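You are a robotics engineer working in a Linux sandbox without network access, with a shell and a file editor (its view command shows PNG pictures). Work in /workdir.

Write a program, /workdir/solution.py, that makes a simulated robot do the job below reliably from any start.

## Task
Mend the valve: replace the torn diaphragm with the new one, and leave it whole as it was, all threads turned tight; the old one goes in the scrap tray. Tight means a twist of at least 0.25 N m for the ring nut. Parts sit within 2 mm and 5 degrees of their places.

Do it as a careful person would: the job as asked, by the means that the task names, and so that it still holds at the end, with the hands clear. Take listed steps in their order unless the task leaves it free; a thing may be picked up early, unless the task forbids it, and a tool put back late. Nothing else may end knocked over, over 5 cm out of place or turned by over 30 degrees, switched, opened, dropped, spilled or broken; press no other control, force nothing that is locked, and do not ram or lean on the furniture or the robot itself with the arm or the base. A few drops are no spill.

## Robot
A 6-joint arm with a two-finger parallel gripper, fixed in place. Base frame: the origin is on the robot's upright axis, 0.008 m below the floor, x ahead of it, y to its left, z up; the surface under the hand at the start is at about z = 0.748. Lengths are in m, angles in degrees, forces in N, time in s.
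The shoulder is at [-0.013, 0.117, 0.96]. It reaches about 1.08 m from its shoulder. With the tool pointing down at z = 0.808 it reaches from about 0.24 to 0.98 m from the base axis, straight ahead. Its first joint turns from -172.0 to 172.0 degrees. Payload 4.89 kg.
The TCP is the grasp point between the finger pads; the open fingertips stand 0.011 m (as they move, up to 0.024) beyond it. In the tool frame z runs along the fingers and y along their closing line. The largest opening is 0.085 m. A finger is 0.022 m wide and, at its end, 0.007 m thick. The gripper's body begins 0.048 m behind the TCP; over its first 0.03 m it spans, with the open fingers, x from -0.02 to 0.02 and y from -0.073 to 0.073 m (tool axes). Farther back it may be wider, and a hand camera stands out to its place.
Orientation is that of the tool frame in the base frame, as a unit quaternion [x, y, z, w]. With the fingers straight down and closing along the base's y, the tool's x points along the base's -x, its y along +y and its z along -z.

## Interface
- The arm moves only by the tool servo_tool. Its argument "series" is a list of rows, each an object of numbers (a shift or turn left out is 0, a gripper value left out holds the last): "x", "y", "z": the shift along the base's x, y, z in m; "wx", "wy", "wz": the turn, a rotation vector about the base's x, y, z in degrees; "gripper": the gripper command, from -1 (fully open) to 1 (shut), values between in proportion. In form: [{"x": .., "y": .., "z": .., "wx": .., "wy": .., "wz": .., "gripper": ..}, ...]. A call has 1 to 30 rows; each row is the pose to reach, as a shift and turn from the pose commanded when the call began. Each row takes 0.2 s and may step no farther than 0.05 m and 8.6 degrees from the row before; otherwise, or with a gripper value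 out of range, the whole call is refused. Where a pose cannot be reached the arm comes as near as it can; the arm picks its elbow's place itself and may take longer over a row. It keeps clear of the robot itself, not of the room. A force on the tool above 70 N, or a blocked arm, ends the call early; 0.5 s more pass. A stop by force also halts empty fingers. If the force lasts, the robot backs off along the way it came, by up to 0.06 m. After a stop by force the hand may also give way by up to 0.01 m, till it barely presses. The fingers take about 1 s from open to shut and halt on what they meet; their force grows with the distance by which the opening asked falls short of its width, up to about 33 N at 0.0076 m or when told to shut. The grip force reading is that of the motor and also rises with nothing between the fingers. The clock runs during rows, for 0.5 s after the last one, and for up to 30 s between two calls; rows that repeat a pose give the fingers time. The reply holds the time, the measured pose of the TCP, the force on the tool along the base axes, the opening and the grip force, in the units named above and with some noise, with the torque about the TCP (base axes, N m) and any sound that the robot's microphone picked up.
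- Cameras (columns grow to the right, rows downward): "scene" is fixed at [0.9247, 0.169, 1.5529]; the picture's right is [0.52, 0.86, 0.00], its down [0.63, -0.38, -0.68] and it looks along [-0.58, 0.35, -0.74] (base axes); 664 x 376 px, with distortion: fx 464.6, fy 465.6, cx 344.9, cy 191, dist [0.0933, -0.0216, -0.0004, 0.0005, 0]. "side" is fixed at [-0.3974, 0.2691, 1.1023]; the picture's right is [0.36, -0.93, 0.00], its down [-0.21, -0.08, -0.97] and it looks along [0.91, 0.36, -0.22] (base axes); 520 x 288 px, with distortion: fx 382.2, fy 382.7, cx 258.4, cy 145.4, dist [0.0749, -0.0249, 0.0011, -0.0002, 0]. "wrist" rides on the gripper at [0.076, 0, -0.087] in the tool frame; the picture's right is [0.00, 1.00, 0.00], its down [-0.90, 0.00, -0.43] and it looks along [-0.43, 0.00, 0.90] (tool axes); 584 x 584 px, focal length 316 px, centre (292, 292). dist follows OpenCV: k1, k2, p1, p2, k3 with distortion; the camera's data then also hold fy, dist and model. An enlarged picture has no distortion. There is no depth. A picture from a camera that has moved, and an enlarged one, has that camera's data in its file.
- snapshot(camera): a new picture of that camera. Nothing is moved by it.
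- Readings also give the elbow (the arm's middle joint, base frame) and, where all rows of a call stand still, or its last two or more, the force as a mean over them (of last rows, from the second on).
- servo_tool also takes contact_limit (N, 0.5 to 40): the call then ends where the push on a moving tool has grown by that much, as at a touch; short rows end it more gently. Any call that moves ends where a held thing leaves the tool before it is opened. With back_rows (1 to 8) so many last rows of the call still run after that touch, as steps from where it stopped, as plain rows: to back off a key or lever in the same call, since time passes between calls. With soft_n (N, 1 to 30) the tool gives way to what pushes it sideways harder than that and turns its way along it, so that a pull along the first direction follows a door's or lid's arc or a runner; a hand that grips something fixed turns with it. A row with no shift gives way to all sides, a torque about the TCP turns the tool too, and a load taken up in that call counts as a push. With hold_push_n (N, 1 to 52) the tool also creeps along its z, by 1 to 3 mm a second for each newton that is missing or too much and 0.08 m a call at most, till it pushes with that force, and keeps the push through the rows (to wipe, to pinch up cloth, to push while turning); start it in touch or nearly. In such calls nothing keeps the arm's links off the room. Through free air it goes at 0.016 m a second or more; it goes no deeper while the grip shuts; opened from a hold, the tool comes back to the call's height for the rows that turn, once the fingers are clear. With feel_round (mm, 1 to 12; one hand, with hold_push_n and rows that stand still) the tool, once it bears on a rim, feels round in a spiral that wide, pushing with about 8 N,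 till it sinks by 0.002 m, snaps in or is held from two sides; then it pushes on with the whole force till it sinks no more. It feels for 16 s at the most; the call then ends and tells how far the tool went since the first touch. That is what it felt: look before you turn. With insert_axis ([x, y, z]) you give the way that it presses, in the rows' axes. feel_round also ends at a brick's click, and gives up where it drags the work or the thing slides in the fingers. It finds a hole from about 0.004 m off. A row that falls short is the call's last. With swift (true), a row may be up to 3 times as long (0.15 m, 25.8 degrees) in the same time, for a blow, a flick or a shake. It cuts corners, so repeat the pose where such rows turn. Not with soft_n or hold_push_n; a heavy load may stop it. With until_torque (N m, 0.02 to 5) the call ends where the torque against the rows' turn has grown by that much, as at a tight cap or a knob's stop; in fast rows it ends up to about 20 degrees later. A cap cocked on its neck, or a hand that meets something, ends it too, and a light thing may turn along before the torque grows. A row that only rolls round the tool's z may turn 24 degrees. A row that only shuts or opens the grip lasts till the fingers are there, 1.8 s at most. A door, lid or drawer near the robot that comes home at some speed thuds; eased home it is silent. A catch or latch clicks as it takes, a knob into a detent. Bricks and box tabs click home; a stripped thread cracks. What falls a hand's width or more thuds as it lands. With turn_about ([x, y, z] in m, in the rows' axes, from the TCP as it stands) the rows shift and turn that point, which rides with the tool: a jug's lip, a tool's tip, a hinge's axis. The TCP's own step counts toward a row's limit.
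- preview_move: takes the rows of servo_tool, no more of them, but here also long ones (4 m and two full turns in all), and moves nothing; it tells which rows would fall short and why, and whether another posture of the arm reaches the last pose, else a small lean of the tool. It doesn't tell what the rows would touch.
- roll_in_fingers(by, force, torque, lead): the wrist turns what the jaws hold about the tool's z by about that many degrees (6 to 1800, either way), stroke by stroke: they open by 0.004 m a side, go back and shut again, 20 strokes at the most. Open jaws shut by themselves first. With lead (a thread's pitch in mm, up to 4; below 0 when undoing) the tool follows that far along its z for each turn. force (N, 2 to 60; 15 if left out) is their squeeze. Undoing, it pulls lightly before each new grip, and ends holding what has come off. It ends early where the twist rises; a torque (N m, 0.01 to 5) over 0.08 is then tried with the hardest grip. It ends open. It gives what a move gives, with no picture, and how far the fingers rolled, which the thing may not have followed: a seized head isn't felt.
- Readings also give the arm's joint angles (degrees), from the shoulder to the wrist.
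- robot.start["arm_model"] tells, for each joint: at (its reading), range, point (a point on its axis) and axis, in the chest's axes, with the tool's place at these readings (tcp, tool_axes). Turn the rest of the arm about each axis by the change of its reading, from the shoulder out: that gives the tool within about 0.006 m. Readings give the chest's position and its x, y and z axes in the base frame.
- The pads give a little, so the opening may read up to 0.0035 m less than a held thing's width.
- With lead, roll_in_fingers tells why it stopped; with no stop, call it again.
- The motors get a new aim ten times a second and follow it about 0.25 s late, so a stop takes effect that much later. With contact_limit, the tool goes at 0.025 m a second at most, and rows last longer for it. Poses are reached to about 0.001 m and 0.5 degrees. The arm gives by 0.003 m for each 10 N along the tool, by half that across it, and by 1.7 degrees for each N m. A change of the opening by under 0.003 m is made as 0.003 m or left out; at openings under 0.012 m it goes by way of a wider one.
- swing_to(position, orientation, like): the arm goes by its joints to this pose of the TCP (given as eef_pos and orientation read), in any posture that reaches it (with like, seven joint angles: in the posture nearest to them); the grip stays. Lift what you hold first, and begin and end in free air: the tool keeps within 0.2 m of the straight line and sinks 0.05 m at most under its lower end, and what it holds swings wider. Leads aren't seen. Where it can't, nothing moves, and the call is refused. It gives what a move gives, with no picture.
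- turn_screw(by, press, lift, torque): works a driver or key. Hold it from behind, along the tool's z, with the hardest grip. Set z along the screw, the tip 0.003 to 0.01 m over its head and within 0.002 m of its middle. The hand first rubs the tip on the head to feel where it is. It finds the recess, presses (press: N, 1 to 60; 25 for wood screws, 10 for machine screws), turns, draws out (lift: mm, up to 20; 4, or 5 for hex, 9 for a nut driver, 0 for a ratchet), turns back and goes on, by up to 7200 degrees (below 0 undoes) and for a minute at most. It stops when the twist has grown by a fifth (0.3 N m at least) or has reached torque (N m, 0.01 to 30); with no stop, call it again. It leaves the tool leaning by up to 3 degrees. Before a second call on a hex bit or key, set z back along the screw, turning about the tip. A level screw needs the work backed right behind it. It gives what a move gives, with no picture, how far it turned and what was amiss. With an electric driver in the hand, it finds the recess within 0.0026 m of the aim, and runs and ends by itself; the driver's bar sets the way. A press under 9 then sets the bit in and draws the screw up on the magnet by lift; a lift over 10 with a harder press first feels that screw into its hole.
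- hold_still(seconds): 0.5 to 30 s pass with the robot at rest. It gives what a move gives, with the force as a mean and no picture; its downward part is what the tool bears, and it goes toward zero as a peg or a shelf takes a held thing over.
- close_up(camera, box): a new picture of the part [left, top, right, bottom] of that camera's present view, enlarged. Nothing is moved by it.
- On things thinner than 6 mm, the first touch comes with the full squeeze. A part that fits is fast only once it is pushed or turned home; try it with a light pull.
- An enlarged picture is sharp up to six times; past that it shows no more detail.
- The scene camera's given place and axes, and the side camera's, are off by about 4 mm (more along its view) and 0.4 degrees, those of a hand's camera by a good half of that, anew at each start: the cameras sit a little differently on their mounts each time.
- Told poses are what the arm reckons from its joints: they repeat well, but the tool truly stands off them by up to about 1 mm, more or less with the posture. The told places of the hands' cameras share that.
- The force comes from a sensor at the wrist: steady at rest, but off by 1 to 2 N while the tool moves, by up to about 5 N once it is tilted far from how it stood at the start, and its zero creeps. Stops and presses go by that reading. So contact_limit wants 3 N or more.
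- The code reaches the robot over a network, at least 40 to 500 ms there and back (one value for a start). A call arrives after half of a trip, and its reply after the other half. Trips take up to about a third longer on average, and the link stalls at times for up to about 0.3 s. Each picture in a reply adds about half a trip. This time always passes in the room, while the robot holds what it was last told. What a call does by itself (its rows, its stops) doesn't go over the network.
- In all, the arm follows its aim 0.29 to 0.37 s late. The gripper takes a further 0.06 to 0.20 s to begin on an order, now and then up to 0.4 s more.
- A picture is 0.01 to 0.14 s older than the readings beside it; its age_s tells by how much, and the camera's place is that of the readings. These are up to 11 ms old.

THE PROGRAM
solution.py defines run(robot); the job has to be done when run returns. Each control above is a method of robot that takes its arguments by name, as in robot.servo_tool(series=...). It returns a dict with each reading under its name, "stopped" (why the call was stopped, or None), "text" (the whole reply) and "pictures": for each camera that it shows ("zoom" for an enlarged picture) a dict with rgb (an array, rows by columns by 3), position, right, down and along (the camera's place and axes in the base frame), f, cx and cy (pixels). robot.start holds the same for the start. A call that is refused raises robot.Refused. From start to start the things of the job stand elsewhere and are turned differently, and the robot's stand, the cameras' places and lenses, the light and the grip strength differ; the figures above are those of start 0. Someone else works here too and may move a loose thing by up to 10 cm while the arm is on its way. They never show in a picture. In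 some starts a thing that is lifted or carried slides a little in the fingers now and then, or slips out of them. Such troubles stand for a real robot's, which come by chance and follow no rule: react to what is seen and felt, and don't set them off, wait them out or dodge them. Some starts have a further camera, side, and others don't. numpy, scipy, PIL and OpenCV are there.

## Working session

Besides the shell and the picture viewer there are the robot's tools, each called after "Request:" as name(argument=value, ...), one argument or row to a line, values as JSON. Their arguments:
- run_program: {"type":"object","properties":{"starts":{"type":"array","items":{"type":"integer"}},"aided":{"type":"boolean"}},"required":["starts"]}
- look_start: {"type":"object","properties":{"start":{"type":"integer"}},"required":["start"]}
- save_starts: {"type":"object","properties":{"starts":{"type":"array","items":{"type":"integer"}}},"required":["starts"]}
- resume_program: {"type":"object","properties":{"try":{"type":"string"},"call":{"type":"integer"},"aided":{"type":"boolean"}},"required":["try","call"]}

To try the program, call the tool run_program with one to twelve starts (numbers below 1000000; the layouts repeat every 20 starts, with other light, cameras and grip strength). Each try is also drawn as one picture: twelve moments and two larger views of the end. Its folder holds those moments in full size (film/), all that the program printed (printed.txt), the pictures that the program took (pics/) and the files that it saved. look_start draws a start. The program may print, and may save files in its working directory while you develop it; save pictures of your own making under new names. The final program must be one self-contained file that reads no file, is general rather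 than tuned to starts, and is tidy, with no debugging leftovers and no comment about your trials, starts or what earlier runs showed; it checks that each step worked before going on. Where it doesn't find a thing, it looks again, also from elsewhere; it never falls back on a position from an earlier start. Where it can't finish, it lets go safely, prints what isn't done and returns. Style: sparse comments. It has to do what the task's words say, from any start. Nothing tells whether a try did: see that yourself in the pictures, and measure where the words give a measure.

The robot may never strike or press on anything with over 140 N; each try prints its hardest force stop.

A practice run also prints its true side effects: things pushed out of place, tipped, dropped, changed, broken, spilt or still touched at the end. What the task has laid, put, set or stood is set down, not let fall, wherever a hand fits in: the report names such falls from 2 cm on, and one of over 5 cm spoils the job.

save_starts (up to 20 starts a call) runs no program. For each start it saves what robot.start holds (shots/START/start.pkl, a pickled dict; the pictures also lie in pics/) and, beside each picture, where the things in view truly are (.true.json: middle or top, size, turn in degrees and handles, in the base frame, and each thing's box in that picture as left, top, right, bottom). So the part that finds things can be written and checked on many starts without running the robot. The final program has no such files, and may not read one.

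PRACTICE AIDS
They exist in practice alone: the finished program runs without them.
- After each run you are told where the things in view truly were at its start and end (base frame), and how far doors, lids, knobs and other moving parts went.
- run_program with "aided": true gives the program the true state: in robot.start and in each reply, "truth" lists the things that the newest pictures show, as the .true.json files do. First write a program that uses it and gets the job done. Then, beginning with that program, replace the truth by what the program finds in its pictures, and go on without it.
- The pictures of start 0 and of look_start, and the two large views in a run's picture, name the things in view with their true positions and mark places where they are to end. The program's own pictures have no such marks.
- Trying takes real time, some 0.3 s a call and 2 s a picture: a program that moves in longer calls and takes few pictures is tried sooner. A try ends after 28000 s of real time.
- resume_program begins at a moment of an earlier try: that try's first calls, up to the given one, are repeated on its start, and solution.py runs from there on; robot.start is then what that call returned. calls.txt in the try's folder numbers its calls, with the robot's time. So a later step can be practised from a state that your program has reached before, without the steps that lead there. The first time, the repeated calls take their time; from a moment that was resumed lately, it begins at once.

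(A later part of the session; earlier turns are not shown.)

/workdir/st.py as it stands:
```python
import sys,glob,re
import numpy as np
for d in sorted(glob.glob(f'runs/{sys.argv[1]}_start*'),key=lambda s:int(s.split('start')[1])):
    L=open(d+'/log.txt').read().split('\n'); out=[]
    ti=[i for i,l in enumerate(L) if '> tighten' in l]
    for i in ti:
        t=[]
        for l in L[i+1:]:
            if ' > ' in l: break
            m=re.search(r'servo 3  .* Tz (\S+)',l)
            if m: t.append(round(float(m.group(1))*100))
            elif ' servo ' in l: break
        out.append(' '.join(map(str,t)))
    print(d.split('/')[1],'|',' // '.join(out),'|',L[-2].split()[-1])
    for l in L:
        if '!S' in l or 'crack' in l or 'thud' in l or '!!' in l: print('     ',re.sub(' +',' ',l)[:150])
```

```bash
cd /workdir && ls && wc -l src/*.py && cat build.sh && cat lg.sh && python st.py 019 | grep -v "ring nut \[" | cut -c1-220 | head -80
```

```text
acc.py
ba.py
build.sh
cal0.py
data
ed.py
ex1.py
exlib.py
keep
lay.py
ld.py
lg.sh
log.txt
mkfault.py
mont.py
pics
runs
shots
solution.py
sp.py
sp2.py
sp3.py
src
st.py
start0
sv.py
t1.py
t2.py
t3.py
t4.py
t5.py
tab.py
tmp
vt.py
  102 src/a_head.py
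  140 src/b_shapes.py
   73 src/c_robot.py
  218 src/d_vision.py
   91 src/e_arm.py
  170 src/f_bench.py
  559 src/g_job.py
   69 src/z_dev.py
 1422 total
#!/bin/bash
cd /workdir
if [ "$1" = final ]; then cat src/[a-y]_*.py > solution.py; else cat src/[a-z]_*.py $1 > solution.py; fi
python -c "import solution" && wc -l solution.py
#!/bin/bash
# lg.sh run from to [pattern]
awk -v a=$2 -v b=$3 '$1>=a && $1<=b' runs/$1/log.txt | sed -E 's/^ *([0-9]+) +[0-9]+ +/\1 /; s/\{.contact_limit.: ([0-9]+)\.0\}/c\1/; s/ size [0-9.]+//; s/ +/ /g; s/\[ /[/g; s/ \]/]/g; s/, / /g; s/stopped in row/row/' | grep -vE "\.\. (mean force: [^|]*$|row )" | grep -E "${4:-.}" | cut -c1-${5:-200}
019_start34 | 18 19 21 23 24 27 29 29 30 33 32 34 31 59 0 | 97
       231 406 !! DROP ('bonnet-', 0.3) 3
       234 410 !S slide bonnet [156.66 -12.44 119.21] tilt 102 tool 0
       236 413 !S slide bonnet [-41.18 76.13 0.12] tilt 102 tool 0
       236 413 !! set_down Setback('the bonnet is not in the fingers')
       541 810 !! DROP ('spring+', 0.7) 7
       544 815 !S slide spring [ 32.14 -92.78 108.41] tilt 0 tool 0
       544 815 .. heard: thud, thud
       546 817 !! lower_in Setback('the spring is not in the fingers')
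019_start35 | 20 23 23 26 28 32 33 33 36 33 34 59 -1 | 85
       300 506 !! DROP ('torn-', 0.25) 3
       302 509 !S slide torn diaphragm [-89.64 24.36 79.04] tilt 19 tool 0
       303 511 !S slide torn diaphragm [5.93 0.58 4.99] tilt 0 tool 0
       303 511 !! find_tray Setback('the torn diaphragm is not in the fingers')
       403 645 !! DROP ('new+', 0.85) 11
       407 651 !S slide new diaphragm [ 138.23 -153.46 97.58] tilt 119 tool 0
       408 653 !S slide new diaphragm [ 4.76 -21.13 0.16] tilt 119 tool 0
       408 653 !! lower_in Setback('the new diaphragm is not in the fingers')
       501 760 !! pick Setback('the new diaphragm is not in the fingers')
       704 1027 !! DROP ('nut+', 0.72) 7
       707 1032 .. heard: thud
       709 1035 !! lower_in Setback('the ring nut is not in the fingers')
019_start42 | 19 22 23 24 27 30 29 3 5 3 2 2 2 2 2 36 58 1 | 65
       172 306 !! DROP ('nut-', 0.33) 8
       178 316 !! set_down Setback('the ring nut is not in the fingers')
       451 664 !! DROP ('new+', 0.8) 12
       455 671 !S slide new diaphragm [-39.04 -59.72 83.89] tilt 0 tool 5
       455 671 .. heard: thud
       457 672 !! lower_in Setback('the new diaphragm is not in the fingers')
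019_start45 |  | 220
       272 497 !! DROP ('bonnet-', 0.25) 3
       274 503 !S slide bonnet [ -2.66 -139.47 118.24] tilt 102 tool 0
       276 506 !S slide bonnet [-101.08 49.81 0.36] tilt 101 tool 0
       276 506 !! set_down Setback('the bonnet is not in the fingers')
       493 790 !! DROP ('new+', 0.83) 7
       496 793 !S slide new diaphragm [ 49.94 -61.86 92.69] tilt 137 tool 0
       498 795 !! lower_in Setback('the new diaphragm is not in the fingers')
       1331 1817 !! locate Lost('the new diaphragm was not found')
019_start48 | 22 22 25 27 29 31 35 36 36 36 36 37 3 4 4 5 63 1 | 137
       504 744 !! DROP ('torn-', 0.85) 10
       508 748 !S slide torn diaphragm [-17.56 5.06 60.74] tilt 74 tool 0
       510 750 !! find_tray Setback('the torn diaphragm is not in the fingers')
       913 1256 !! DROP ('bonnet+', 0.65) 7
       916 1261 !S slide bonnet [ 85.18 -174.47 120.18] tilt 102 tool 0
       918 1264 !S slide bonnet [16.4 1.87 -0.07] tilt 102 tool 0
       918 1264 !! lower_in Setback('the bonnet is not in the fingers')
019_start49 | 20 21 23 25 26 2 4 4 4 4 4 4 5 42 81 1 | 67
       198 354 !! DROP ('bonnet-', 0.22) 2
       200 357 !S slide bonnet [-67.44 13.78 35.02] tilt 0 tool 0
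       202 360 !! set_down Setback('the bonnet is not in the fingers')
       385 614 !! DROP ('new+', 0.85) 11
       389 620 !S slide new diaphragm [-28.96 -50.77 73.51] tilt 0 tool 0
       390 622 !! lower_in Setback('the new diaphragm is not in the fingers')
       523 777 !! pick Setback('the spring is not in the fingers')
019_start50 |  | 48
       303 502 !! DROP ('spring-', 0.3) 3
       305 506 !S slide spring [17.07 68.79 29.51] tilt 0 tool 0
       307 508 !! set_down Setback('the spring is not in the fingers')
       376 600 !! reach_for Setback('the fingers met something on their way to the spring')
       394 622 !! reach_for Setback('the fingers met something on their way to the spring')
       411 643 !! reach_for Setback('the fingers met something on their way to the spring')
       436 672 !! reach_for Setback('the fingers met something on their way to the spring')
       461 700 !! reach_for Setback('the fingers met something on their way to the spring')
       487 726 !! reach_for Setback('the fingers met something on their way to the spring')
       511 750 !! reach_for Setback('the fingers met something on their way to the spring')
       532 772 !! reach_for Setback('the fingers met something on their way to the spring')
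       543 784 !! achieve Setback('the spring is not as it should be')
019_start51 | 19 20 22 23 26 28 29 31 31 35 34 32 31 73 0 | 71
       387 637 !! DROP ('torn-', 0.3) 3
       389 640 !S slide torn diaphragm [-59.21 15.83 85.65] tilt 119 tool 0
       391 642 !S slide torn diaphragm [ 4.75 -0.45 -0.04] tilt 119 tool 0
       391 642 !! find_tray Setback('the torn diaphragm is not in the fingers')
       704 1050 !! DROP ('bonnet+', 0.72) 7
       707 1055 !S slide bonnet [119.91 -65.48 126.12] tilt 102 tool 0
       707 1055 .. heard: thud
       709 1057 !! lower_in Setback('the bonnet is not in the fingers')
019_start52 | 22 22 27 29 27 25 30 33 32 35 34 45 68 1 | 66
       155 277 !! DROP ('nut-', 0.3) 8
       158 283 .. heard: thud
       160 285 !! set_down Setback('the ring nut is not in the fingers')
```

```bash
cd /workdir && cat src/g_job.py
```

```text
# ---------------------------------------------------------------- the job

class Repair:
    CALIBRATION = ((0.2, 0, 30), (0.09, 0, 120), (0.09, 20, 60), (0.065, 0, 0), (0.08, -20, 0), (0.08, 20, 0),
                   (0.08, 0, -80))
    NEAR, PITCH, SNUG, TRIES = 0.012, 2.3, 0.12, 9
    # Ways into a narrow place: cost, spare opening, shift aside, and the share of the depth that is given up.
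    SQUEEZES = ((0, 0.02, 0, 0), (5, 0.008, 0, 0), (12, 0.012, 0.006, 0), (12, 0.012, -0.006, 0), (30, 0.008, 0, 0.55))
    # The nut counts as tight once one of these twists has been read so many times.
    TIGHT = ((0.5, 1), (0.4, 2), (0.28, 14))

    def __init__(self, robot):
        self.arm, self.troubles = Arm(robot), (Setback, robot.Refused)
        self.bench = self.size = self.held = self.hold = self.in_hand = None
        self.tight = False
        diaphragm = -4.0, 6.2, (0, 22, 119), Hold(11.0, 18.5, 6), Hold(34.5, 2, 6, 150)
        self.body = Part("valve body", NECK, 0.0, 0.0, (0,))
        self.nut = Part("ring nut", NUT, -2.35, 17.0, (0, 20, 90, 160, 180), Hold(54.9, 12, 7), Hold(54.9, 6, 6, 8))
        self.bonnet = Part("bonnet", BONNET, 0.0, 22.0, (0, 16, 102), Hold(24.2, 46, 10), Hold(24.2, 40, 6, 12))
        self.spring = Part("spring", SPRING, 0.0, 22.0, (0, 90), Hold(18.9, 15, 6), Hold(18.9, 10, 6, 12))
        self.torn = Part("torn diaphragm", TORN_DIAPHRAGM, *diaphragm)
        self.new = Part("new diaphragm", NEW_DIAPHRAGM, *diaphragm)
        self.parts = [self.body, self.nut, self.bonnet, self.spring, self.torn, self.new]

    # ---- where things are

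    def middle(self, part, pose=None):
        return (pose or part.pose).out(UP * part.shape.height * self.size / 2)

    def seat(self, part):
        return self.body.pose + UP * part.seat * self.size

    def on_valve(self, part):
        return norm((self.middle(part) - self.body.pose.p)[:2]) < 0.03 and self.middle(part)[2] > self.body.pose.p[2]

    def offset(self, part):
        return self.middle(part) - self.middle(part, self.seat(part))

    def seated(self, part):
        aside, above = (0.002, 0.003) if part is self.spring else (0.0017, 0.0015)
        return norm(self.offset(part)[:2]) < aside and abs(self.offset(part)[2]) < above and angle(part.pose.z, UP) < 3.5

    def lying(self, but=None):
        return [part for part in self.parts if part.pose and part not in (but, self.held)]

    def screens(self, part, spot):
        """The shapes that may hide some of a part at this spot."""
        return [(other.shape, other.pose) for other in self.lying(part) if norm(other.pose.p - spot) < 0.09]

    def resting(self, part, spot, R):
        """The pose of a part with its middle over the spot and its lowest point level with it."""
        lowest = (part.shape.hull @ R[2]).min() * self.size
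        return Pose(spot - np.r_[self.middle(part, Pose([0, 0, 0], R))[:2], lowest], R)

    def flipped(self, part, pose=None):
        return (pose or part.pose) * Pose(UP * part.shape.height * self.size, turn(AHEAD * 180))

    # ---- getting about

    def outline(self, opening):
        points = hand_points(opening)
        return np.r_[points, self.in_hand.out(self.held.shape.hull * self.size)] if self.held else points

    def gripping(self):
        return 0.65 * self.hold.width * self.size < self.arm.opening < self.hold.width * self.size + 0.003

    def check_grip(self):
        part = self.held
        if part:
            part.pose = self.arm.pose * self.in_hand
            if not self.gripping():
                self.held, part.fallen = None, True
                raise Setback(f"the {part.name} is not in the fingers")

    def travel(self, target, opening=None):
        """Goes to a pose, over whatever stands in the way."""
        start, corners = self.arm.pose, [target]
        if self.bench:
            top = self.bench.heights(self.lying(), 0.014)
            hand = np.r_[self.outline(self.arm.opening), hand_points(opening or self.arm.opening)]
            path = [blend(start, target, t) for t in np.linspace(0, 1, 30)]
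            lacks = [(pose.p[2], 0.012 - self.bench.gap(top, arm_points(pose, hand))) for pose in path]
            cruise = max((z + lack for z, lack in lacks if lack > 0), default=0)
        else:
            cruise = target.p[2]
        corners[:0] = [within_reach(pose + UP * (cruise - pose.p[2])) for pose in (start, target)
                       if cruise > pose.p[2] + 0.003]
        stopped = self.arm.follow(corners, 0.025 if self.held else 0.04, opening)
        self.check_grip()
        if norm(self.arm.pose.p - target.p) > 0.008:
            raise Setback(f"the arm did not get through ({stopped})")

    def look_at(self, spot, radius, distance=0.08, lean=0, roll=0, unlike=None):
        """A close-up from the nearest pose to the one asked that is in reach and has a free view."""
        top, hand = self.bench.heights(self.lying(), 0.008), hand_points(WIDE)
        wanted = turn(heading(bearing(spot - SHOULDER) - 90) * lean) @ -UP
        choices = sorted(((angle(z, wanted) + abs(r - roll) / 5 + 500 * extra, z, r, extra) for z in LEANS
                          for r in range(-160, 161, 20) for extra in (0, 0.04, 0.08)), key=lambda choice: choice[0])
        for _, z, r, extra in choices:
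            pose = tool_pose(spot - z * (distance + extra), z, r)
            ray = unit(pose.out(self.arm.lens.camera.p) - spot)
            if (reachable(pose) and angle(ray, UP) < 65 and not (unlike and angle(ray, unit(unlike.camera.p - spot)) < 22)
                    and self.bench.gap(top, np.r_[arm_points(pose, hand), spot + np.outer(np.r_[0.06:0.16:0.01], ray)]) > 0.01):
                self.travel(pose, WIDE)
                return self.arm.picture(spot, radius)
        return None

    def overview(self, spot):
        """A picture of the bench from above the spot, with the camera on the robot's side."""
        pose = within_reach(tool_pose(np.r_[spot[:2], SURFACE + 0.3], -UP, 0))
        if self.bench:
            roll = (bearing(-pose.R[:, 0]) - bearing(self.bench.frame.R[:, 1]) + 180) % 360 - 180
            pose = tool_pose(pose.p, -UP, roll)
        self.travel(pose, None if self.held else WIDE)
        return self.arm.picture()

    def survey(self):
        self.bench.survey(self.overview(self.bench.frame.out(-0.05 * LEFT)))

    # ---- finding things

    def find_valve(self):
        chart, home = Chart(Pose(UP * SURFACE), 1.2, 0.004), self.arm.pose.p
        for side in (None, 0, 35, -35, None, 70, -70):
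            with suppress(*self.troubles):
                if side is None:
                    view = self.arm.scene_picture()
                else:
                    view = self.overview(SHOULDER + 0.6 * heading(bearing(home - SHOULDER) + side))
                for hint in chart.valves(view, home)[:2]:
                    wide = self.overview(hint - 0.04 * heading(bearing(hint - SHOULDER)))
                    if any(self.calibrate(spot, wide) for spot in chart.valves(wide, hint)[:1]):
                        return
                    self.bench, self.arm.mount = None, Pose([0, 0, 0])
        raise Lost("the valve was not found")

    def calibrate(self, spot, wide):
        """Measures the valve's place and size, and the hand camera's mount, from views round the bonnet."""
        view = self.arm.picture(spot + UP * 0.09, 0.075)
        fit = max((best_fit([view], DOME, size, [Pose(spot + UP * Bench.VALVE_HEIGHT * size)], grid(0.04, 0.0015),
                            axis=UP) for size in np.geomspace(0.00085, 0.00135, 20)), key=lambda f: f.score)
        if fit.score < 0.35:
            return False
        self.size, self.body.pose, self.bonnet.pose = fit.size, fit.pose, fit.pose
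        self.bench = Bench(fit.pose.p, fit.size, wide)
        sights = [(view, fit)]
        for distance, lean, roll in self.CALIBRATION:
            view = self.look_at(self.middle(self.bonnet), 0.05, distance, lean, roll)
            poses = [self.bonnet.pose + UP * rise for rise in np.arange(-0.018, 0.019, 0.006)]
            fit = view and best_fit([view], DOME, self.size, poses, grid(0.016, 0.001), axis=UP)
            if fit and fit.score > 0.35:
                sights.append((view, fit))
            if len(sights) < 2:
                return False
            self.bonnet.pose, self.arm.mount, self.size = intersect(sights)
        views, fit = [view for view, _ in sights[1:]], Fit(self.bonnet.pose, self.size, 0.0)
        for view in views:
            view.camera = view.told * self.arm.mount
        for _ in range(2):
            fit = refine(views, DOME, fit.pose, fit.size, sized=True, mounted=True)
        if fit.score < DOME.enough or len(views) < 4:
            return False
        self.size, self.arm.mount = fit.size, views[0].told.inv() * views[0].camera
        self.body.pose = Pose(self.middle(self.bonnet, fit.pose) - UP * BONNET.height * self.size / 2)
        self.bench = Bench(self.body.pose.p, self.size, self.overview(self.bench.frame.out(-0.05 * LEFT)))
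        for part in (self.nut, self.bonnet, self.spring, self.torn):
            part.pose = self.seat(part)
        return True

    def examine(self, part, poses, spread):
        """Looks for the part round these poses, and confirms it from a second side."""
        shape, spot = part.shape, self.middle(part, poses[0])
        radius = np.hypot(shape.radius, shape.height / 2) * self.size + 0.005
        first = self.look_at(spot, radius + 1.3 * spread, 0.07 + spread, roll=60)
        if not first:
            return False
        shifts = grid(spread, 0.001 + spread / 50)
        fit = best_fit([first], shape, self.size, spun(shape, poses), shifts, self.screens(part, spot))
        if spread > self.NEAR:
            return fit.score > 0.7 * shape.enough and self.examine(part, [fit.pose], self.NEAR)
        spot = self.middle(part, fit.pose)
        second = fit.score > 0.8 * shape.enough and self.look_at(spot, radius + 0.005, 0.075, unlike=first)
        if not second:
            return False
        depths = np.outer(np.arange(-0.015, 0.015, 0.0007), unit(spot - first.camera.p))
        poses = spun(shape, [fit.pose, self.flipped(part, fit.pose)] if part is self.nut else [fit.pose])
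        views, screens = [first, second], self.screens(part, spot)
        fit = best_fit(views, shape, self.size, poses, depths, screens)
        if part in (self.spring, self.body) and angle(fit.pose.z, UP) < 10:
            fit = refine(views, shape, fit.pose, self.size, screens, axis=UP)
        twin = {self.new: self.torn, self.torn: self.new}.get(part)
        if fit.score < shape.enough or twin and fit.score < refine(views, twin.shape, fit.pose, self.size, screens).score:
            return False
        part.pose = fit.pose
        if part is self.spring and fit.pose.z[2] < 0:
            part.pose = self.flipped(part)
        return True

    def guesses(self, part, tiles, tilts):
        """Where to look for a part: where it was last, on the valve, at blue spots, and all over the bench."""
        def lies_at(spot):
            spot = np.r_[spot[:2], bench.floor(spot)]
            return [self.resting(part, spot, R) for R in tilted(tilts, 15)]

        def hangs_at(rise):
            half = UP * part.shape.height * self.size / 2
            return [Pose(seat.p + half + UP * (rise + more), R) * Pose(-half) for more in (0, 0.012)
                    for R in tilted({*range(0, 90, 15), *tilts}, 15)]

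        bench, seat = self.bench, self.seat(part)
        last = self.middle(part, part.pose or seat)
        if part.pose:
            yield [part.pose], self.NEAR
        if part is self.new:
            self.survey()
            for spot in sorted(bench.blue_spots, key=lambda spot: norm(spot - last)):
                if bench.frame.into(spot)[1] < bench.back + 0.02:
                    yield lies_at(spot), 0.03
        for shift in sorted(tiles, key=norm):
            x, y, _ = bench.frame.into(last + shift)
            if part is not self.body and norm((last + shift - seat.p)[:2]) < 0.064:
                yield [seat], self.NEAR
                yield from ((hangs_at(rise), 0.025) for rise in (0.004, 0.03))
            if part.pose and self.seated(part) and norm(shift) < 0.15:
                yield [part.pose + shift], 0.06
            if part is not self.body and abs(x) < 0.48 and -0.33 < y < bench.back + 0.04:
                yield lies_at(last + shift), 0.05

    def locate(self, part):
        """Finds a part; where that shows the valve to have shifted, what sits in it goes along."""
        seat, mounted = self.seat(part), [other for other in self.lying(part) if self.on_valve(other)]
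        searches = (grid(0.16, 0.08), part.rests), (grid(0.14, 0.07), range(0, 181, 15)), (grid(0.6, 0.075), part.rests)
        if not any(self.examine(part, *guess) for tiles, tilts in searches for guess in self.guesses(part, tiles, tilts)):
            raise Lost(f"the {part.name} was not found")
        shift = self.middle(part) - self.middle(part, seat)
        level = abs(shift[2]) < 0.003 and angle(part.pose.z, UP) < 3.5
        if part is self.body or level and (part is self.nut or norm(shift[:2]) > 0.004):
            shift[2] = 0
            self.body.pose = seat + (shift - UP * part.seat * self.size)
            self.bench.plate += shift
            for other in set(mounted) - {self.body}:
                other.pose += shift

    # ---- handling

    def sink(self, hold):
        """How far the TCP goes past a hold; the palm has to clear the bonnet when the nut is right down."""
        sink = hold.depth * self.size - tip_reach(hold.width * self.size)
        room = 0.043 - (BONNET.height - self.nut.seat - hold.height) * self.size
        return min(sink, room) if hold is self.nut.holds[0] else sink

    def side_grasps(self, part, pose):
        axis = pose.z
        for z in [-UP if angle(axis, UP) < 2 else -axis] * (angle(axis, UP) < 48) + LEANS:
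            skew = angle(z, -axis)
            if 2 < skew < 178:
                turns = [np.c_[np.cross(y, z), y, z] for y in np.outer([1, -1], unit(np.cross(z, axis)))]
            else:
                turns = [tool_pose(pose.p, z, roll).R for roll in range(-150, 151, 15)]
            for R in turns:
                for hold in part.holds:
                    yield max(skew, 2) + hold.cost, Pose(pose.out(UP * hold.height * self.size), R), hold

    def end_grasps(self, part):
        axis = part.pose.z
        for z in (unit(z - axis * (z @ axis)) for z in LEANS if abs(z @ axis) < 0.15):
            for y in (axis, -axis):
                yield 150 + angle(z, -UP), Pose(self.middle(part), np.c_[np.cross(y, z), y, z]), part.holds[-1]

    def plan_grasp(self, part):
        """The tool pose that takes the part most nearly along its axis, its hold, and the opening to come with."""
        top, grasps = self.bench.heights(self.lying(part), 0.002), list(self.side_grasps(part, part.pose))
        if part is self.spring:
            grasps += [*self.side_grasps(part, self.flipped(part)), *self.end_grasps(part)]
        choices = [(cost + extra + abs(roll_of(pose)) / 20,
                    pose * Pose([aside, 0, self.sink(hold) - short * hold.depth * self.size]), hold, spare)
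                   for cost, pose, hold in grasps for extra, spare, aside, short in self.SQUEEZES]
        for _, pose, hold, spare in sorted(choices, key=lambda choice: choice[0]):
            opening = min(WIDE, hold.width * self.size + spare)
            hand = np.r_[hand_points(opening), hand_points(hold.width * self.size + 0.004)]
            way = [pose + pose.z * -back for back in (0, 0.015, 0.03)]
            if all(reachable(at) and self.bench.gap(top, arm_points(at, hand)) > 0.0005
                   and not part.shape.contains(part.pose.into(at.out(hand)) / self.size).any() for at in way):
                return pose, hold, opening
        raise Crowded(f"the fingers cannot get at the {part.name}")

    def reach_for(self, part):
        """Brings the open fingers round a part that has just been located."""
        grasp, self.hold, opening = self.plan_grasp(part)
        self.travel(grasp + grasp.z * -0.035, opening)
        self.arm.line_up(grasp)
        if self.arm.feel(grasp.z * ((grasp.p - self.arm.pose.p) @ grasp.z), limit=6):
            raise Setback(f"the fingers met something on their way to the {part.name}")

    def pick(self, part):
        self.reach_for(part)
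        if part is self.spring and part.pose.z @ self.arm.pose.z > 0:
            part.pose = self.flipped(part)
        on_valve, self.in_hand = self.on_valve(part), self.arm.pose.inv() * part.pose
        if part is self.nut and on_valve and self.offset(part)[2] < 0.014 and angle(self.arm.pose.z, -UP) < 15:
            self.unscrew()
        self.arm.grip(0)
        self.held = part
        self.check_grip()
        rise = self.body.pose.p[2] + (part.entry + 6) * self.size - part.pose.p[2] if on_valve else 0
        stopped = self.arm.feel(UP * max(rise, 0.012), limit=20)
        self.check_grip()
        if stopped:
            self.release()
            raise Setback(f"the {part.name} does not come free")

    def look_in_hand(self):
        """Measures how the part sits in the fingers; the spring's coils are too alike to tell from one side."""
        part = self.held
        if part is self.spring:
            return True
        shape, spot = part.shape, self.middle(part)
        view = self.arm.picture(spot, np.hypot(shape.radius, shape.height / 2) * self.size + 0.012)
        if part in (self.torn, self.new):
            view.squash = 1 - self.arm.opening / (self.hold.width * self.size)
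        tool, pivot = self.arm.pose, Pose(self.in_hand.out(UP * self.hold.height * self.size))
        poses = spun(shape, [tool * pivot * Pose([0, 0, 0], turn(LEFT * tilt)) * pivot.inv() * self.in_hand
                             for tilt in range(-24, 25, 6)])
        shifts = grid(0.012, 0.001)[:, [0, 2, 1]] @ tool.R.T
        screens = self.screens(part, spot)
        kept = refine([view], shape, part.pose, self.size, screens, gripped=True, reaches=(0.6, 0.4, 0.3, 0.2, 0.2))
        slid = best_fit([view], shape, self.size, poses, shifts, screens, gripped=True)
        fit = slid if slid.score > kept.score + 0.03 else kept
        if fit.score < 0.8 * shape.enough:
            return False
        part.pose, self.in_hand = fit.pose, tool.inv() * fit.pose
        return True

    def release(self):
        part = self.held
        self.held, part.fallen = None, False
        self.arm.draw_back()
        if not self.on_valve(part):
            spot, tilt = self.middle(part), angle(part.pose.z, UP)
            rest = min(part.rests, key=lambda rest: abs(rest - tilt)) if tilt > 45 else 0
            settled = turn(unit(np.cross(UP, part.pose.z)) * (rest - tilt)) @ part.pose.R
            part.pose = self.resting(part, np.r_[spot[:2], self.bench.floor(spot)], settled)

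    def plan_setting(self, spot):
        """The tool pose that stands the held part on the spot, as nearly upright as the hand allows."""
        part = self.held
        top, hand = self.bench.heights(self.lying(), 0.004), hand_points(min(WIDE, self.arm.opening + 0.014))
        upright = swing(part.pose.z, UP) @ self.arm.pose.R
        lean, choices = angle(upright[:, 2], -UP), []
        for limit in range(50, -1, -10):
            eased = turn(unit(np.cross(upright[:, 2], -UP)) * max(0, lean - limit)) @ upright
            for spin in range(0, 360, 10):
                rest = self.resting(part, spot, turn(UP * spin) @ eased @ self.in_hand.R)
                pose, facing_valve = rest * self.in_hand.inv(), max(0, rest.z @ self.bench.frame.R[:, 1])
                choices.append((abs(roll_of(pose)) / 20 - limit + 20 * facing_valve, pose))
        for _, pose in sorted(choices, key=lambda choice: choice[0]):
            if reachable(pose + UP * 0.03) and self.bench.gap(top, arm_points(pose, hand)) > 0.002:
                return pose
        raise Setback(f"there is no way to set the {part.name} down")

    def set_down(self, spot):
        part = self.held
        self.travel(within_reach(self.plan_setting(spot) + UP * 0.04))
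        self.look_in_hand()
        target = self.plan_setting(spot)
        touched = (self.arm.follow([target + UP * 0.01], 0.005, contact_limit=4) or self.arm.feel(UP * -0.035, 0.002))
        self.check_grip()
        if not touched or self.arm.pose.p[2] > target.p[2] + 0.012:
            raise Setback(f"the {part.name} did not touch down where it should")
        self.release()

    def park(self):
        self.set_down(self.bench.free_spot([self.middle(part) for part in self.lying() if not self.on_valve(part)]))

    def lower_in(self, part, guide, slack):
        """Lowers the held part over or into its guide, until it bears within slack of its seat."""
        def aim(level):
            return Pose(centre + UP * level, swing(part.pose.z, UP) @ part.pose.R) * self.in_hand.inv()

        centre = self.body.pose.p + self.offset(guide) * [0.5, 0.5, 0]
        clear = (BONNET.height if part is self.nut else part.entry) * self.size + 0.016
        self.travel(tool_pose(aim(clear).p, -UP, 0))
        for nudge in (0 * UP, 0 * UP, AHEAD, -AHEAD, LEFT, -LEFT):
            if not self.look_in_hand() or angle(self.in_hand.z, -UP) > 12:
                break
            target = aim(part.entry * self.size + 0.004) + 0.0012 * nudge
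            self.arm.follow([aim(clear)])
            if not self.arm.feel(target.p - self.arm.pose.p):
                self.arm.line_up(target)
                self.arm.feel(UP * ((part.seat - part.entry) * self.size - 0.012), 0.002)
            self.check_grip()
            if self.arm.reading["stopped"] and -0.004 < self.offset(part)[2] < slack * self.size:
                return
            self.arm.feel(UP * (aim(clear).p[2] - self.arm.pose.p[2]), limit=20)
            self.check_grip()
        raise Setback(f"the {part.name} does not go in")

    def let_go(self):
        """Sets down what is held and draws the open hand back."""
        if self.held:
            try:
                self.survey()
                return self.park()
            except Setback:
                if self.held:
                    self.arm.feel(UP * -0.35)
                    return self.release()
        self.arm.draw_back()

    # ---- what is to hold after each step

    def handy(self, part):
        grasp, hold, _ = self.plan_grasp(part)
        return angle(grasp.z, -part.pose.z) < 3 and hold is part.holds[0]

    def removed(self, part):
        return not self.on_valve(part)

    def scrapped(self, part):
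        tray = self.removed(part) and self.bench.spot_tray(self.arm.picture())
        return tray and tray.covers(self.middle(part), -0.018) and part.pose.p[2] < tray.pose.p[2]

    def laid_in_tray(self, part):
        return not part.fallen and self.scrapped(part)

    def tightened(self, part):
        return self.tight and self.seated(part)

    # ---- the steps

    def set_aside(self, part):
        self.pick(part)
        self.park()

    def make_room(self, part):
        for other in self.lying(part):
            if self.removed(other) and norm(self.middle(other) - self.middle(part)) < 0.085:
                self.locate(other)
                self.set_aside(other)

    def unscrew(self):
        # The body stands loose: a push keeps it from turning along while the nut is still tight.
        self.tight, height = False, self.arm.pose.p[2]
        self.arm.grip(0)
        if not self.gripping():
            raise Setback("the ring nut is not in the fingers")
        self.arm.servo([{}] * 6, hold_push_n=10)
        self.arm.twist(-60, 4, hold_push_n=10)
        self.arm.regrip(height, 0)
        for _ in range(3):
            self.arm.roll(by=-1800, force=30, torque=1.5, lead=-1000 * self.PITCH * self.size)
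            if self.gripping():
                return
        raise Setback("the ring nut does not come off")

    def scrap(self, part):
        self.pick(part)
        self.set_down(self.find_tray().pose.p - UP * 0.014)

    def find_tray(self):
        for side in (0, -0.2, 0.2, 0):
            if self.bench.tray:
                known = self.bench.tray.pose.p
                self.travel(within_reach(tool_pose(known + UP * 0.09 + 0.03 * heading(bearing(known - SHOULDER)), -UP, 0)))
                tray = self.bench.spot_tray(self.arm.picture())
                if tray and norm(tray.pose.p - known) < 0.025:
                    return tray
            self.bench.spot_tray(self.overview(self.bench.frame.out(AHEAD * side)))
        raise Setback("the scrap tray was not found")

    def put_in(self, part):
        if not self.handy(part):
            return self.set_aside(part)
        guide, slack = {self.spring: (self.new, 10), self.nut: (self.bonnet, 11)}.get(part, (self.body, 3))
        if self.removed(part):
            self.locate(guide)
            self.locate(part)
        self.pick(part)
        self.lower_in(part, guide, slack)
        self.held, part.pose = None, Pose(self.seat(part).p, part.pose.R)
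        if part is self.nut:
            self.screw_down()
        self.arm.draw_back()

    def wind_back(self, degrees):
        """Takes a new grip on the nut, unless the wrist can still turn on that far."""
        if roll_of(self.arm.pose) + degrees > 150:
            self.arm.regrip(self.nut.pose.p[2] + self.hold.height * self.size - self.sink(self.hold) + 0.002, -145)
            if not self.gripping():
                raise Setback("the ring nut is not in the fingers")

    def screw_down(self):
        for _ in range(16):
            self.wind_back(135)
            if self.arm.twist(135, 6, until_torque=self.SNUG, hold_push_n=4) and self.tighten():
                self.tight = True
                return
        raise Setback("the ring nut does not get tight")

    def tighten(self):
        """Turns on in small steps, lest the body turn along; tells whether the twist got high enough."""
        self.wind_back(45)
        twists = np.zeros(30)
        for step in range(30):
            self.arm.twist(1.5, 1.5)
            twists[step] = self.arm.reading["ft_torque"][2]
            if any((twists > twist).sum() >= count for twist, count in self.TIGHT):
                return True
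        return False

    def achieve(self, part, goal, action):
        """Looks at the part and acts on it, over again until the goal is seen to hold."""
        trouble = None
        for attempt in range(self.TRIES + 1):
            try:
                if isinstance(trouble, Crowded):
                    self.make_room(part)
                elif trouble:
                    self.let_go()
                elif attempt == 0:
                    self.survey()
                trouble = None
                self.locate(part)
                if goal(part):
                    return
                if attempt < self.TRIES:
                    action(part)
            except self.troubles as error:
                trouble = error
        raise trouble or Setback(f"the {part.name} is not as it should be")

    def steps(self):
        return [("lay the new diaphragm ready", self.new, self.handy, self.set_aside),
                ("take off the ring nut", self.nut, self.removed, self.set_aside),
                ("take off the bonnet", self.bonnet, self.removed, self.set_aside),
                ("take out the spring", self.spring, self.removed, self.set_aside),
                ("put the torn diaphragm in the scrap tray", self.torn, self.scrapped, self.scrap),
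                ("put in the new diaphragm", self.new, self.seated, self.put_in),
                ("put in the spring", self.spring, self.seated, self.put_in),
                ("put on the bonnet", self.bonnet, self.seated, self.put_in),
                ("screw the ring nut tight", self.nut, self.tightened, self.put_in),
                ("check the scrap tray", self.torn, self.laid_in_tray, self.scrap)]


def run(robot):
    repair = Repair(robot)
    steps = repair.steps()
    try:
        repair.find_valve()
        while steps:
            repair.achieve(*steps[0][1:])
            steps.pop(0)
        print("The valve is mended and the torn diaphragm is in the scrap tray.")
    except (Lost, *repair.troubles) as trouble:
        print(f"Stopped: {trouble}. Not done: {'; '.join(step[0] for step in steps)}.")
        with suppress(*repair.troubles):
            repair.let_go()
    with suppress(*repair.troubles):
        repair.travel(within_reach(tool_pose(np.r_[repair.arm.pose.p[:2], SURFACE + 0.3], -UP, 0)))
```

```bash
cd /workdir && cat src/a_head.py src/b_shapes.py src/c_robot.py src/e_arm.py
```

```text
"""Replace the torn diaphragm of a sprinkler valve.

From the body up, the valve stacks a diaphragm, a spring, a bonnet and a ring nut. Each part is
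found by fitting its outline to close-ups of the hand camera, on the bench and in the fingers.
"""
from collections import namedtuple
from contextlib import suppress
from functools import lru_cache

import cv2
import numpy as np
from scipy.spatial.transform import Rotation

AHEAD, LEFT, UP = np.eye(3)
SURFACE = 0.75
WIDE = 0.085


class Setback(Exception):
    """A step went wrong and may be tried again."""


class Crowded(Setback):
    """There is no room for the fingers round a part."""


class Lost(Exception):
    """A part is nowhere on the bench."""


# ---------------------------------------------------------------- geometry

def norm(v):
    return np.linalg.norm(v, axis=-1)


def unit(v):
    return v / np.maximum(norm(v), 1e-12)[..., None]


def turn(vector):
    return Rotation.from_rotvec(vector, degrees=True).as_matrix()


def turn_vector(R):
    return Rotation.from_matrix(R).as_rotvec(degrees=True)


def angle(a, b):
    return float(np.degrees(np.arccos(np.clip(a @ b, -1, 1))))


def swing(a, b):
    """The shortest turn that takes direction a to direction b."""
    axis = np.cross(a, b)
    return turn((unit(axis) if norm(axis) > 1e-9 else AHEAD) * angle(a, b))


def heading(degrees):
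    return np.array([np.cos(np.radians(degrees)), np.sin(np.radians(degrees)), 0.0])


def bearing(v):
    return float(np.degrees(np.arctan2(v[1], v[0])))


def grid(half, step):
    """A level square of points round the origin."""
    ticks = np.arange(-round(half / step), round(half / step) + 1) * step
    return (ticks[:, None, None] * LEFT + ticks[None, :, None] * AHEAD).reshape(-1, 3)


def tilted(tilts, step):
    """Turns that tip the vertical by each of the tilts, to all sides."""
    return [turn(heading(side) * tilt) for tilt in tilts
            for side in np.linspace(0, 360, int(360 * np.sin(np.radians(tilt)) / step) + 1, endpoint=False)]


class Pose:
    def __init__(self, p, R=np.eye(3)):
        self.p, self.R = np.array(p, float), np.array(R, float)

    @property
    def z(self):
        return self.R[:, 2]

    def __mul__(self, other):
        return Pose(self.out(other.p), self.R @ other.R)

    def __add__(self, shift):
        return Pose(self.p + shift, self.R)

    def inv(self):
        return Pose(-self.p @ self.R, self.R.T)

    def out(self, points):
        return np.asarray(points) @ self.R.T + self.p

    def into(self, points):
        return (points - self.p) @ self.R


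# ---------------------------------------------------------------- the parts' shapes

EDGE, GLINT, BLUE, GREEN, DARK, GREY, TAN, BUSY = range(8)


def ring(r, h, count, start=0.0):
    a = start + np.arange(count) * 2 * np.pi / count
    return (np.stack([r * np.cos(a), r * np.sin(a), np.full(count, h)], 1),
            np.stack([-np.sin(a), np.cos(a), np.zeros(count)], 1))


class Turned:
    """A solid of revolution, in nominal millimetres; the true size is measured at run time.

    The profile runs anticlockwise: (radius, height, shows as an edge, colour of the next face).
    """
    spins, enough, usual = (0,), 0.45, 100

    def __init__(self, profile):
        self.profile = profile
        corners = np.array([v[:2] for v in profile], float)
        self.radius, self.height = corners.max(0)
        solid = np.zeros((1000, 320), np.uint8)
        cv2.fillPoly(solid, [np.round((corners + [0, 30]) * 10).astype(np.int32)], 1)
        self.solid = cv2.erode(solid, np.ones((3, 3), np.uint8)) > 0
        self.hull = np.concatenate([ring(r, h, 24)[0] for r, h in corners])
        self.cache = {}

    def contains(self, X):
        r = np.minimum(np.hypot(X[..., 0], X[..., 1]) * 10 + 0.5, 319).astype(int)
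        return self.solid[np.clip(X[..., 2] * 10 + 300.5, 0, 999).astype(int), r]

    def faces(self):
        return zip(self.profile, self.profile[1:] + self.profile[:1])

    def fixed_marks(self, step):
        marks = []
        for (r, h, sharp, colour), (r2, h2, _, _) in self.faces():
            if sharp:
                marks.append((*ring(r, h, max(12, int(6.3 * r / step))), EDGE))
            rows = int(np.hypot(r2 - r, h2 - h) / 5) + 1
            for t in (np.arange(rows) + 0.5) / rows if colour else ():
                middle = r + (r2 - r) * t
                marks.append((*ring(middle, h + (h2 - h) * t, int(middle) + 3, 9 * t), colour))
        return marks

    def limbs(self, eye, step):
        marks = []
        far, towards = np.hypot(eye[0], eye[1]), np.arctan2(eye[1], eye[0])
        for (r, h, _, _), (r2, h2, _, _) in self.faces():
            if h2 - h > 4 and abs(r2 - r) < 0.3 and far > r:
                z = np.arange(h + 0.7, h2 - 0.5, step)
                for a in towards + np.arccos(r / far) * np.array([-1, 1]):
                    marks.append((np.outer(z, UP) + [r * np.cos(a), r * np.sin(a), 0],
                                  np.tile(UP, (len(z), 1)), EDGE))
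        return marks

    def hides(self, points, eye):
        steps = np.r_[0.4:4:0.6, 4:self.radius + self.height:1.5]
        return self.contains(points[:, None] + unit(eye - points)[:, None] * steps[:, None]).any(1)

    def marks(self, eye, step):
        """The points that show from the eye: places, directions of their edges, and kinds."""
        if step not in self.cache:
            self.cache[step] = self.fixed_marks(step)
        marks = self.cache[step] + self.limbs(eye, step)
        points, along = (np.concatenate([m[i] for m in marks]) for i in (0, 1))
        kinds = np.concatenate([np.full(len(m[0]), m[2]) for m in marks])
        seen = ~self.hides(points, eye)
        return points[seen], along[seen], kinds[seen]


class Fluted(Turned):
    """A turned part with a scalloped rim."""
    FLUTES, CREST, DEPTH = 16, 27.55, 1.2
    spins = (0, 7.5, 15)

    def fixed_marks(self, step):
        a = np.arange(0, 2 * np.pi, step / self.CREST)
        r = self.CREST - self.DEPTH * np.abs(np.sin(a * self.FLUTES / 2)) ** 1.5
        rim = np.stack([r * np.cos(a), r * np.sin(a), 0 * a], 1)
        along = unit(np.gradient(rim, axis=0))
        return super().fixed_marks(step) + [(rim + UP * h, along, EDGE) for h in (0.35, self.height - 0.35)]

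    def limbs(self, eye, step):
        return []


class Coil(Turned):
    """A spring of bright wire with closed ends, which shows by the glint along the wire."""
    MEAN, WIRE, CORE, SHEEN = 7.98, 1.35, 1.1, 0.3
    TURNS, LEVELS = (0, 0.6, 5.49, 6.09), (1.35, 1.65, 19.0, 19.3)
    spins, enough, usual = tuple(range(0, 360, 60)), 0.32, 200

    def __init__(self):
        inner, outer, top = self.MEAN - self.WIRE, self.MEAN + self.WIRE, self.LEVELS[-1] + self.WIRE
        super().__init__([(inner, 0, 0, 0), (outer, 0, 0, 0), (outer, top, 0, 0), (inner, top, 0, 0)])

    def contains(self, X):
        phase = np.arctan2(X[..., 1], X[..., 0]) / (2 * np.pi) % 1
        lap = np.round(np.interp(X[..., 2], self.LEVELS, self.TURNS) - phase)
        lap = np.clip(lap, 0, np.floor(self.TURNS[-1] - phase))
        gap = X[..., 2] - np.interp(lap + phase, self.TURNS, self.LEVELS)
        return np.hypot(np.hypot(X[..., 0], X[..., 1]) - self.MEAN, gap) < self.CORE

    def marks(self, eye, step):
        a = np.arange(0, 2 * np.pi * self.TURNS[-1], step / self.MEAN)
        wire = np.c_[self.MEAN * np.cos(a), self.MEAN * np.sin(a), np.interp(a / (2 * np.pi), self.TURNS, self.LEVELS)]
        along = unit(np.gradient(wire, axis=0))
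        side = unit(np.cross(along, eye - wire)) * self.WIRE
        crest = wire + np.cross(side, along) + UP * self.SHEEN * unit(eye)[2]
        rims = np.concatenate([wire + side, wire - side])
        outline = ~self.hides(rims, 2 * rims - eye)
        points = np.concatenate([crest, crest[::3], rims[outline]])
        along = np.concatenate([along, along[::3], np.tile(along, (2, 1))[outline]])
        kinds = np.repeat([GLINT, BUSY, EDGE], [len(crest), len(crest[::3]), outline.sum()])
        seen = ~self.hides(points, eye)
        return points[seen], along[seen], kinds[seen]


def diaphragm_shape(disc, stem):
    return Turned([(0, 0, 0, disc), (17.1, 0, 0, 0), (17.5, 0.55, 1, disc), (17.5, 3.1, 1, disc), (13.95, 3.9, 1, disc),
                   (5.63, 3.8, 1, stem), (5.64, 24.55, 1, 0), (4.2, 26.0, 1, stem), (0, 26.0, 0, 0)])


NEW_DIAPHRAGM = diaphragm_shape(BLUE, GREY)
TORN_DIAPHRAGM = diaphragm_shape(TAN, TAN)
SPRING = Coil()
BONNET = Turned([(0, 0, 0, 0), (17.6, 0.1, 1, GREEN), (17.6, 6.2, 0, GREEN), (21.92, 6.4, 1, 0), (21.92, 9.4, 1, GREEN),
                 (15.92, 9.8, 0, GREEN), (15.87, 26.68, 1, 0), (13.97, 28.6, 1, 0), (12.1, 28.95, 1, DARK),
                 (12.1, 37.8, 0, 0), (12.36, 37.85, 1, GREY), (12.36, 48.8, 0, 0), (12.1, 49.09, 1, DARK),
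                 (12.1, 57.03, 1, 0), (10.72, 58.47, 1, DARK), (4.65, 58.5, 0, 0), (4.65, 59.72, 1, 0),
                 (4.3, 60.1, 0, TAN), (0, 60.1, 0, 0)])
DOME = Turned([(0, 19, 0, 0), (15.9, 19, 0, GREEN)] + BONNET.profile[6:])
NUT = Fluted([(23.4, 0, 1, GREY), (26.4, 0, 0, GREY), (26.4, 18.6, 0, GREY), (16.77, 18.6, 1, 0),
              (16.77, 12.0, 0, 0), (23.4, 12.0, 0, 0)])
NECK = Turned([(0, -20, 0, 0), (22.45, -20, 0, DARK), (22.45, 5.7, 1, 0), (22.0, 6.2, 0, DARK), (19.1, 6.2, 1, 0),
               (19.1, -3.9, 0, 0), (0, -3.9, 0, 0)])


# ---------------------------------------------------------------- the robot's build

SHOULDER = np.array([0.06, 0.0, 0.96])
LEANS = [-R[:, 2] for R in tilted((0, 10, 20, 28, 36, 42, 48), 12)]


def wrist_of(p, z):
    """The middle of the wrist, and the axes of the fourth and fifth joints, for a tool at p along z."""
    middle = p - 0.242 * z
    ray = middle - SHOULDER
    across = heading(bearing(ray) + np.degrees(np.arccos(min(1.0, 0.134 / norm(ray[:2])))))
    return middle, across, unit(np.cross(z, across))


def tool_pose(p, z, roll):
    x = turn(z * roll) @ -wrist_of(p, z)[2]
    return Pose(p, np.c_[x, np.cross(z, x), z])


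def roll_of(pose):
    return -bearing(-wrist_of(pose.p, pose.z)[2] @ pose.R)


def blend(a, b, t):
    """A pose between two others, on a way that keeps the last joint inside its range."""
    return tool_pose(a.p + (b.p - a.p) * t, unit(a.z + (b.z - a.z) * t), roll_of(a) + (roll_of(b) - roll_of(a)) * t)


def overreach(pose):
    middle, across, out = wrist_of(pose.p, pose.z)
    return norm(middle - 0.134 * across - 0.1 * out - SHOULDER) - 0.808


def reachable(pose):
    return -0.55 < overreach(pose) < 0 and abs(roll_of(pose)) < 165


def within_reach(pose):
    return pose + heading(bearing(pose.p - SHOULDER)) * -1.15 * max(0.0, overreach(pose))


def tip_reach(opening):
    """How far the fingertips stand beyond the TCP."""
    return np.sqrt(0.057 ** 2 - (opening / 2 - 0.0063) ** 2) - 0.033


def hand_boxes(opening):
    half, tip = opening / 2, tip_reach(opening)
    boxes = [([-0.038, -0.075, -0.1], [0.038, 0.075, -0.06]), ([-0.02, -0.075, -0.06], [0.02, 0.075, -0.048])]
    for s in (-1, 1):
        boxes.append(([-0.0115, s * (half + 0.0006), -0.05], [0.0115, s * (half + 0.009), tip + 0.0005]))
        boxes.append(([-0.008, s * (half + 0.007), -0.05], [0.008, s * (half + 0.02), tip - 0.002]))
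        boxes.append(([-0.02, s * (half + 0.002), -0.05], [0.02, s * 0.075, tip - 0.038]))
    return boxes


@lru_cache(32)
def hand_points(opening):
    camera = ([0.04, -0.03, -0.125], [0.105, 0.03, -0.07])
    clouds = [np.meshgrid(*(np.linspace(a, b, int(abs(b - a) / 0.008) + 2) for a, b in zip(*box)))
              for box in hand_boxes(opening) + [camera]]
    return np.concatenate([np.stack(cloud, -1).reshape(-1, 3) for cloud in clouds])


def arm_points(pose, hand):
    """Points of the hand and of the underside of the wrist and forearm, in the base frame."""
    middle, across, out = wrist_of(pose.p, pose.z)
    forearm = middle - 0.1 * out - 0.134 * across
    joints = np.array([middle + 0.09 * pose.z, middle, middle - 0.1 * out, forearm + 0.067 * across, forearm,
                       forearm + 0.1 * unit(SHOULDER - forearm)])
    return np.concatenate([pose.out(hand), (joints[:, None] + grid(0.05, 0.025) - 0.05 * UP).reshape(-1, 3)])


# ---------------------------------------------------------------- moving

class Arm:
    def __init__(self, robot):
        self.robot, self.reading = robot, robot.start
        self.lens = View(robot.start["pictures"]["wrist"])
        self.lens.camera = self.pose.inv() * self.lens.told
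        self.mount = Pose([0, 0, 0])

    @property
    def pose(self):
        return Pose(self.reading["eef_pos"], Rotation.from_quat(self.reading["orientation"]).as_matrix())

    @property
    def opening(self):
        return self.reading["grip_width"]

    def servo(self, rows, **options):
        self.reading = self.robot.servo_tool(series=rows, **options)
        return self.reading["stopped"]

    def roll(self, **options):
        self.reading = self.robot.roll_in_fingers(**options)

    def twist(self, degrees, step, **options):
        """Turns the tool clockwise about the vertical."""
        turns = np.linspace(0, degrees, round(abs(degrees) / step) + 1).tolist()
        return self.servo([{"wz": -turned} for turned in turns[1:] + [degrees] * 2], **options)

    def regrip(self, height, roll):
        pose = tool_pose(np.r_[self.pose.p[:2], height], -UP, roll)
        self.grip(self.opening + 0.014)
        self.follow([pose + UP * 0.004])
        self.follow([pose])
        self.grip(0)

    def draw_back(self):
        self.grip(self.opening + 0.014)
        self.follow([self.pose + self.pose.z * -0.035], 0.01)

    def grip(self, opening):
        self.servo([{"gripper": float(1 - 2 * min(opening, WIDE) / WIDE)}, {}, {}])

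    def follow(self, corners, step=0.04, opening=None, **options):
        """Moves through the poses; returns why it was stopped, or None."""
        origin, path = self.pose, []
        for a, b in zip([origin] + corners, corners):
            probes = [blend(a, b, t).R for t in np.linspace(0, 1, 9)]
            turning = 8 * max(norm(turn_vector(Q @ R.T)) for Q, R in zip(probes, probes[1:]))
            count = int(max(norm(b.p - a.p) / step, turning / 8)) + 1
            path += [blend(a, b, i / count) for i in range(1, count)] + [b, b]
        path.append(path[-1])
        jaws = {} if opening is None else {"gripper": float(1 - 2 * opening / WIDE)}
        for first in range(0, len(path), 30):
            piece = path[first:first + 30]
            moves = [np.r_[pose.p - origin.p, turn_vector(pose.R @ origin.R.T)].tolist() for pose in piece]
            if self.servo([dict(zip(("x", "y", "z", "wx", "wy", "wz"), move), **jaws) for move in moves], **options):
                break
            origin = piece[-1]
        return self.reading["stopped"]

    def feel(self, shift, step=0.005, limit=4):
        """A straight move that ends at a touch."""
        return self.follow([self.pose + shift], step, contact_limit=limit)

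    def line_up(self, target):
        """Takes out the sideways error that a move has left."""
        for _ in range(5):
            error = target.p - self.pose.p
            error -= target.z * (error @ target.z)
            if norm(error) < 0.00035:
                break
            self.follow([self.pose + 0.8 * error])

    def picture(self, middle=None, radius=None):
        """A close-up of a ball in space, or of all that the hand camera sees."""
        full = np.array(self.lens.rgb.shape[1::-1])
        box = np.r_[0, 0, full]
        if middle is not None:
            point = self.pose.into(middle)
            half = min(self.lens.f * radius / self.lens.camera.into(point)[2], full.min() / 2)
            centre = np.clip(self.lens.project(point), half, full - half)
            box = np.r_[centre - half, centre + half]
        reply = self.robot.close_up(camera="wrist", box=[int(v) for v in box])
        return View(reply["pictures"]["zoom"], self.mount, self.pose, self.opening)

    def scene_picture(self):
        rows, columns, _ = self.robot.start["pictures"]["scene"]["rgb"].shape
        return View(self.robot.close_up(camera="scene", box=[0, 0, columns, rows])["pictures"]["zoom"])
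```

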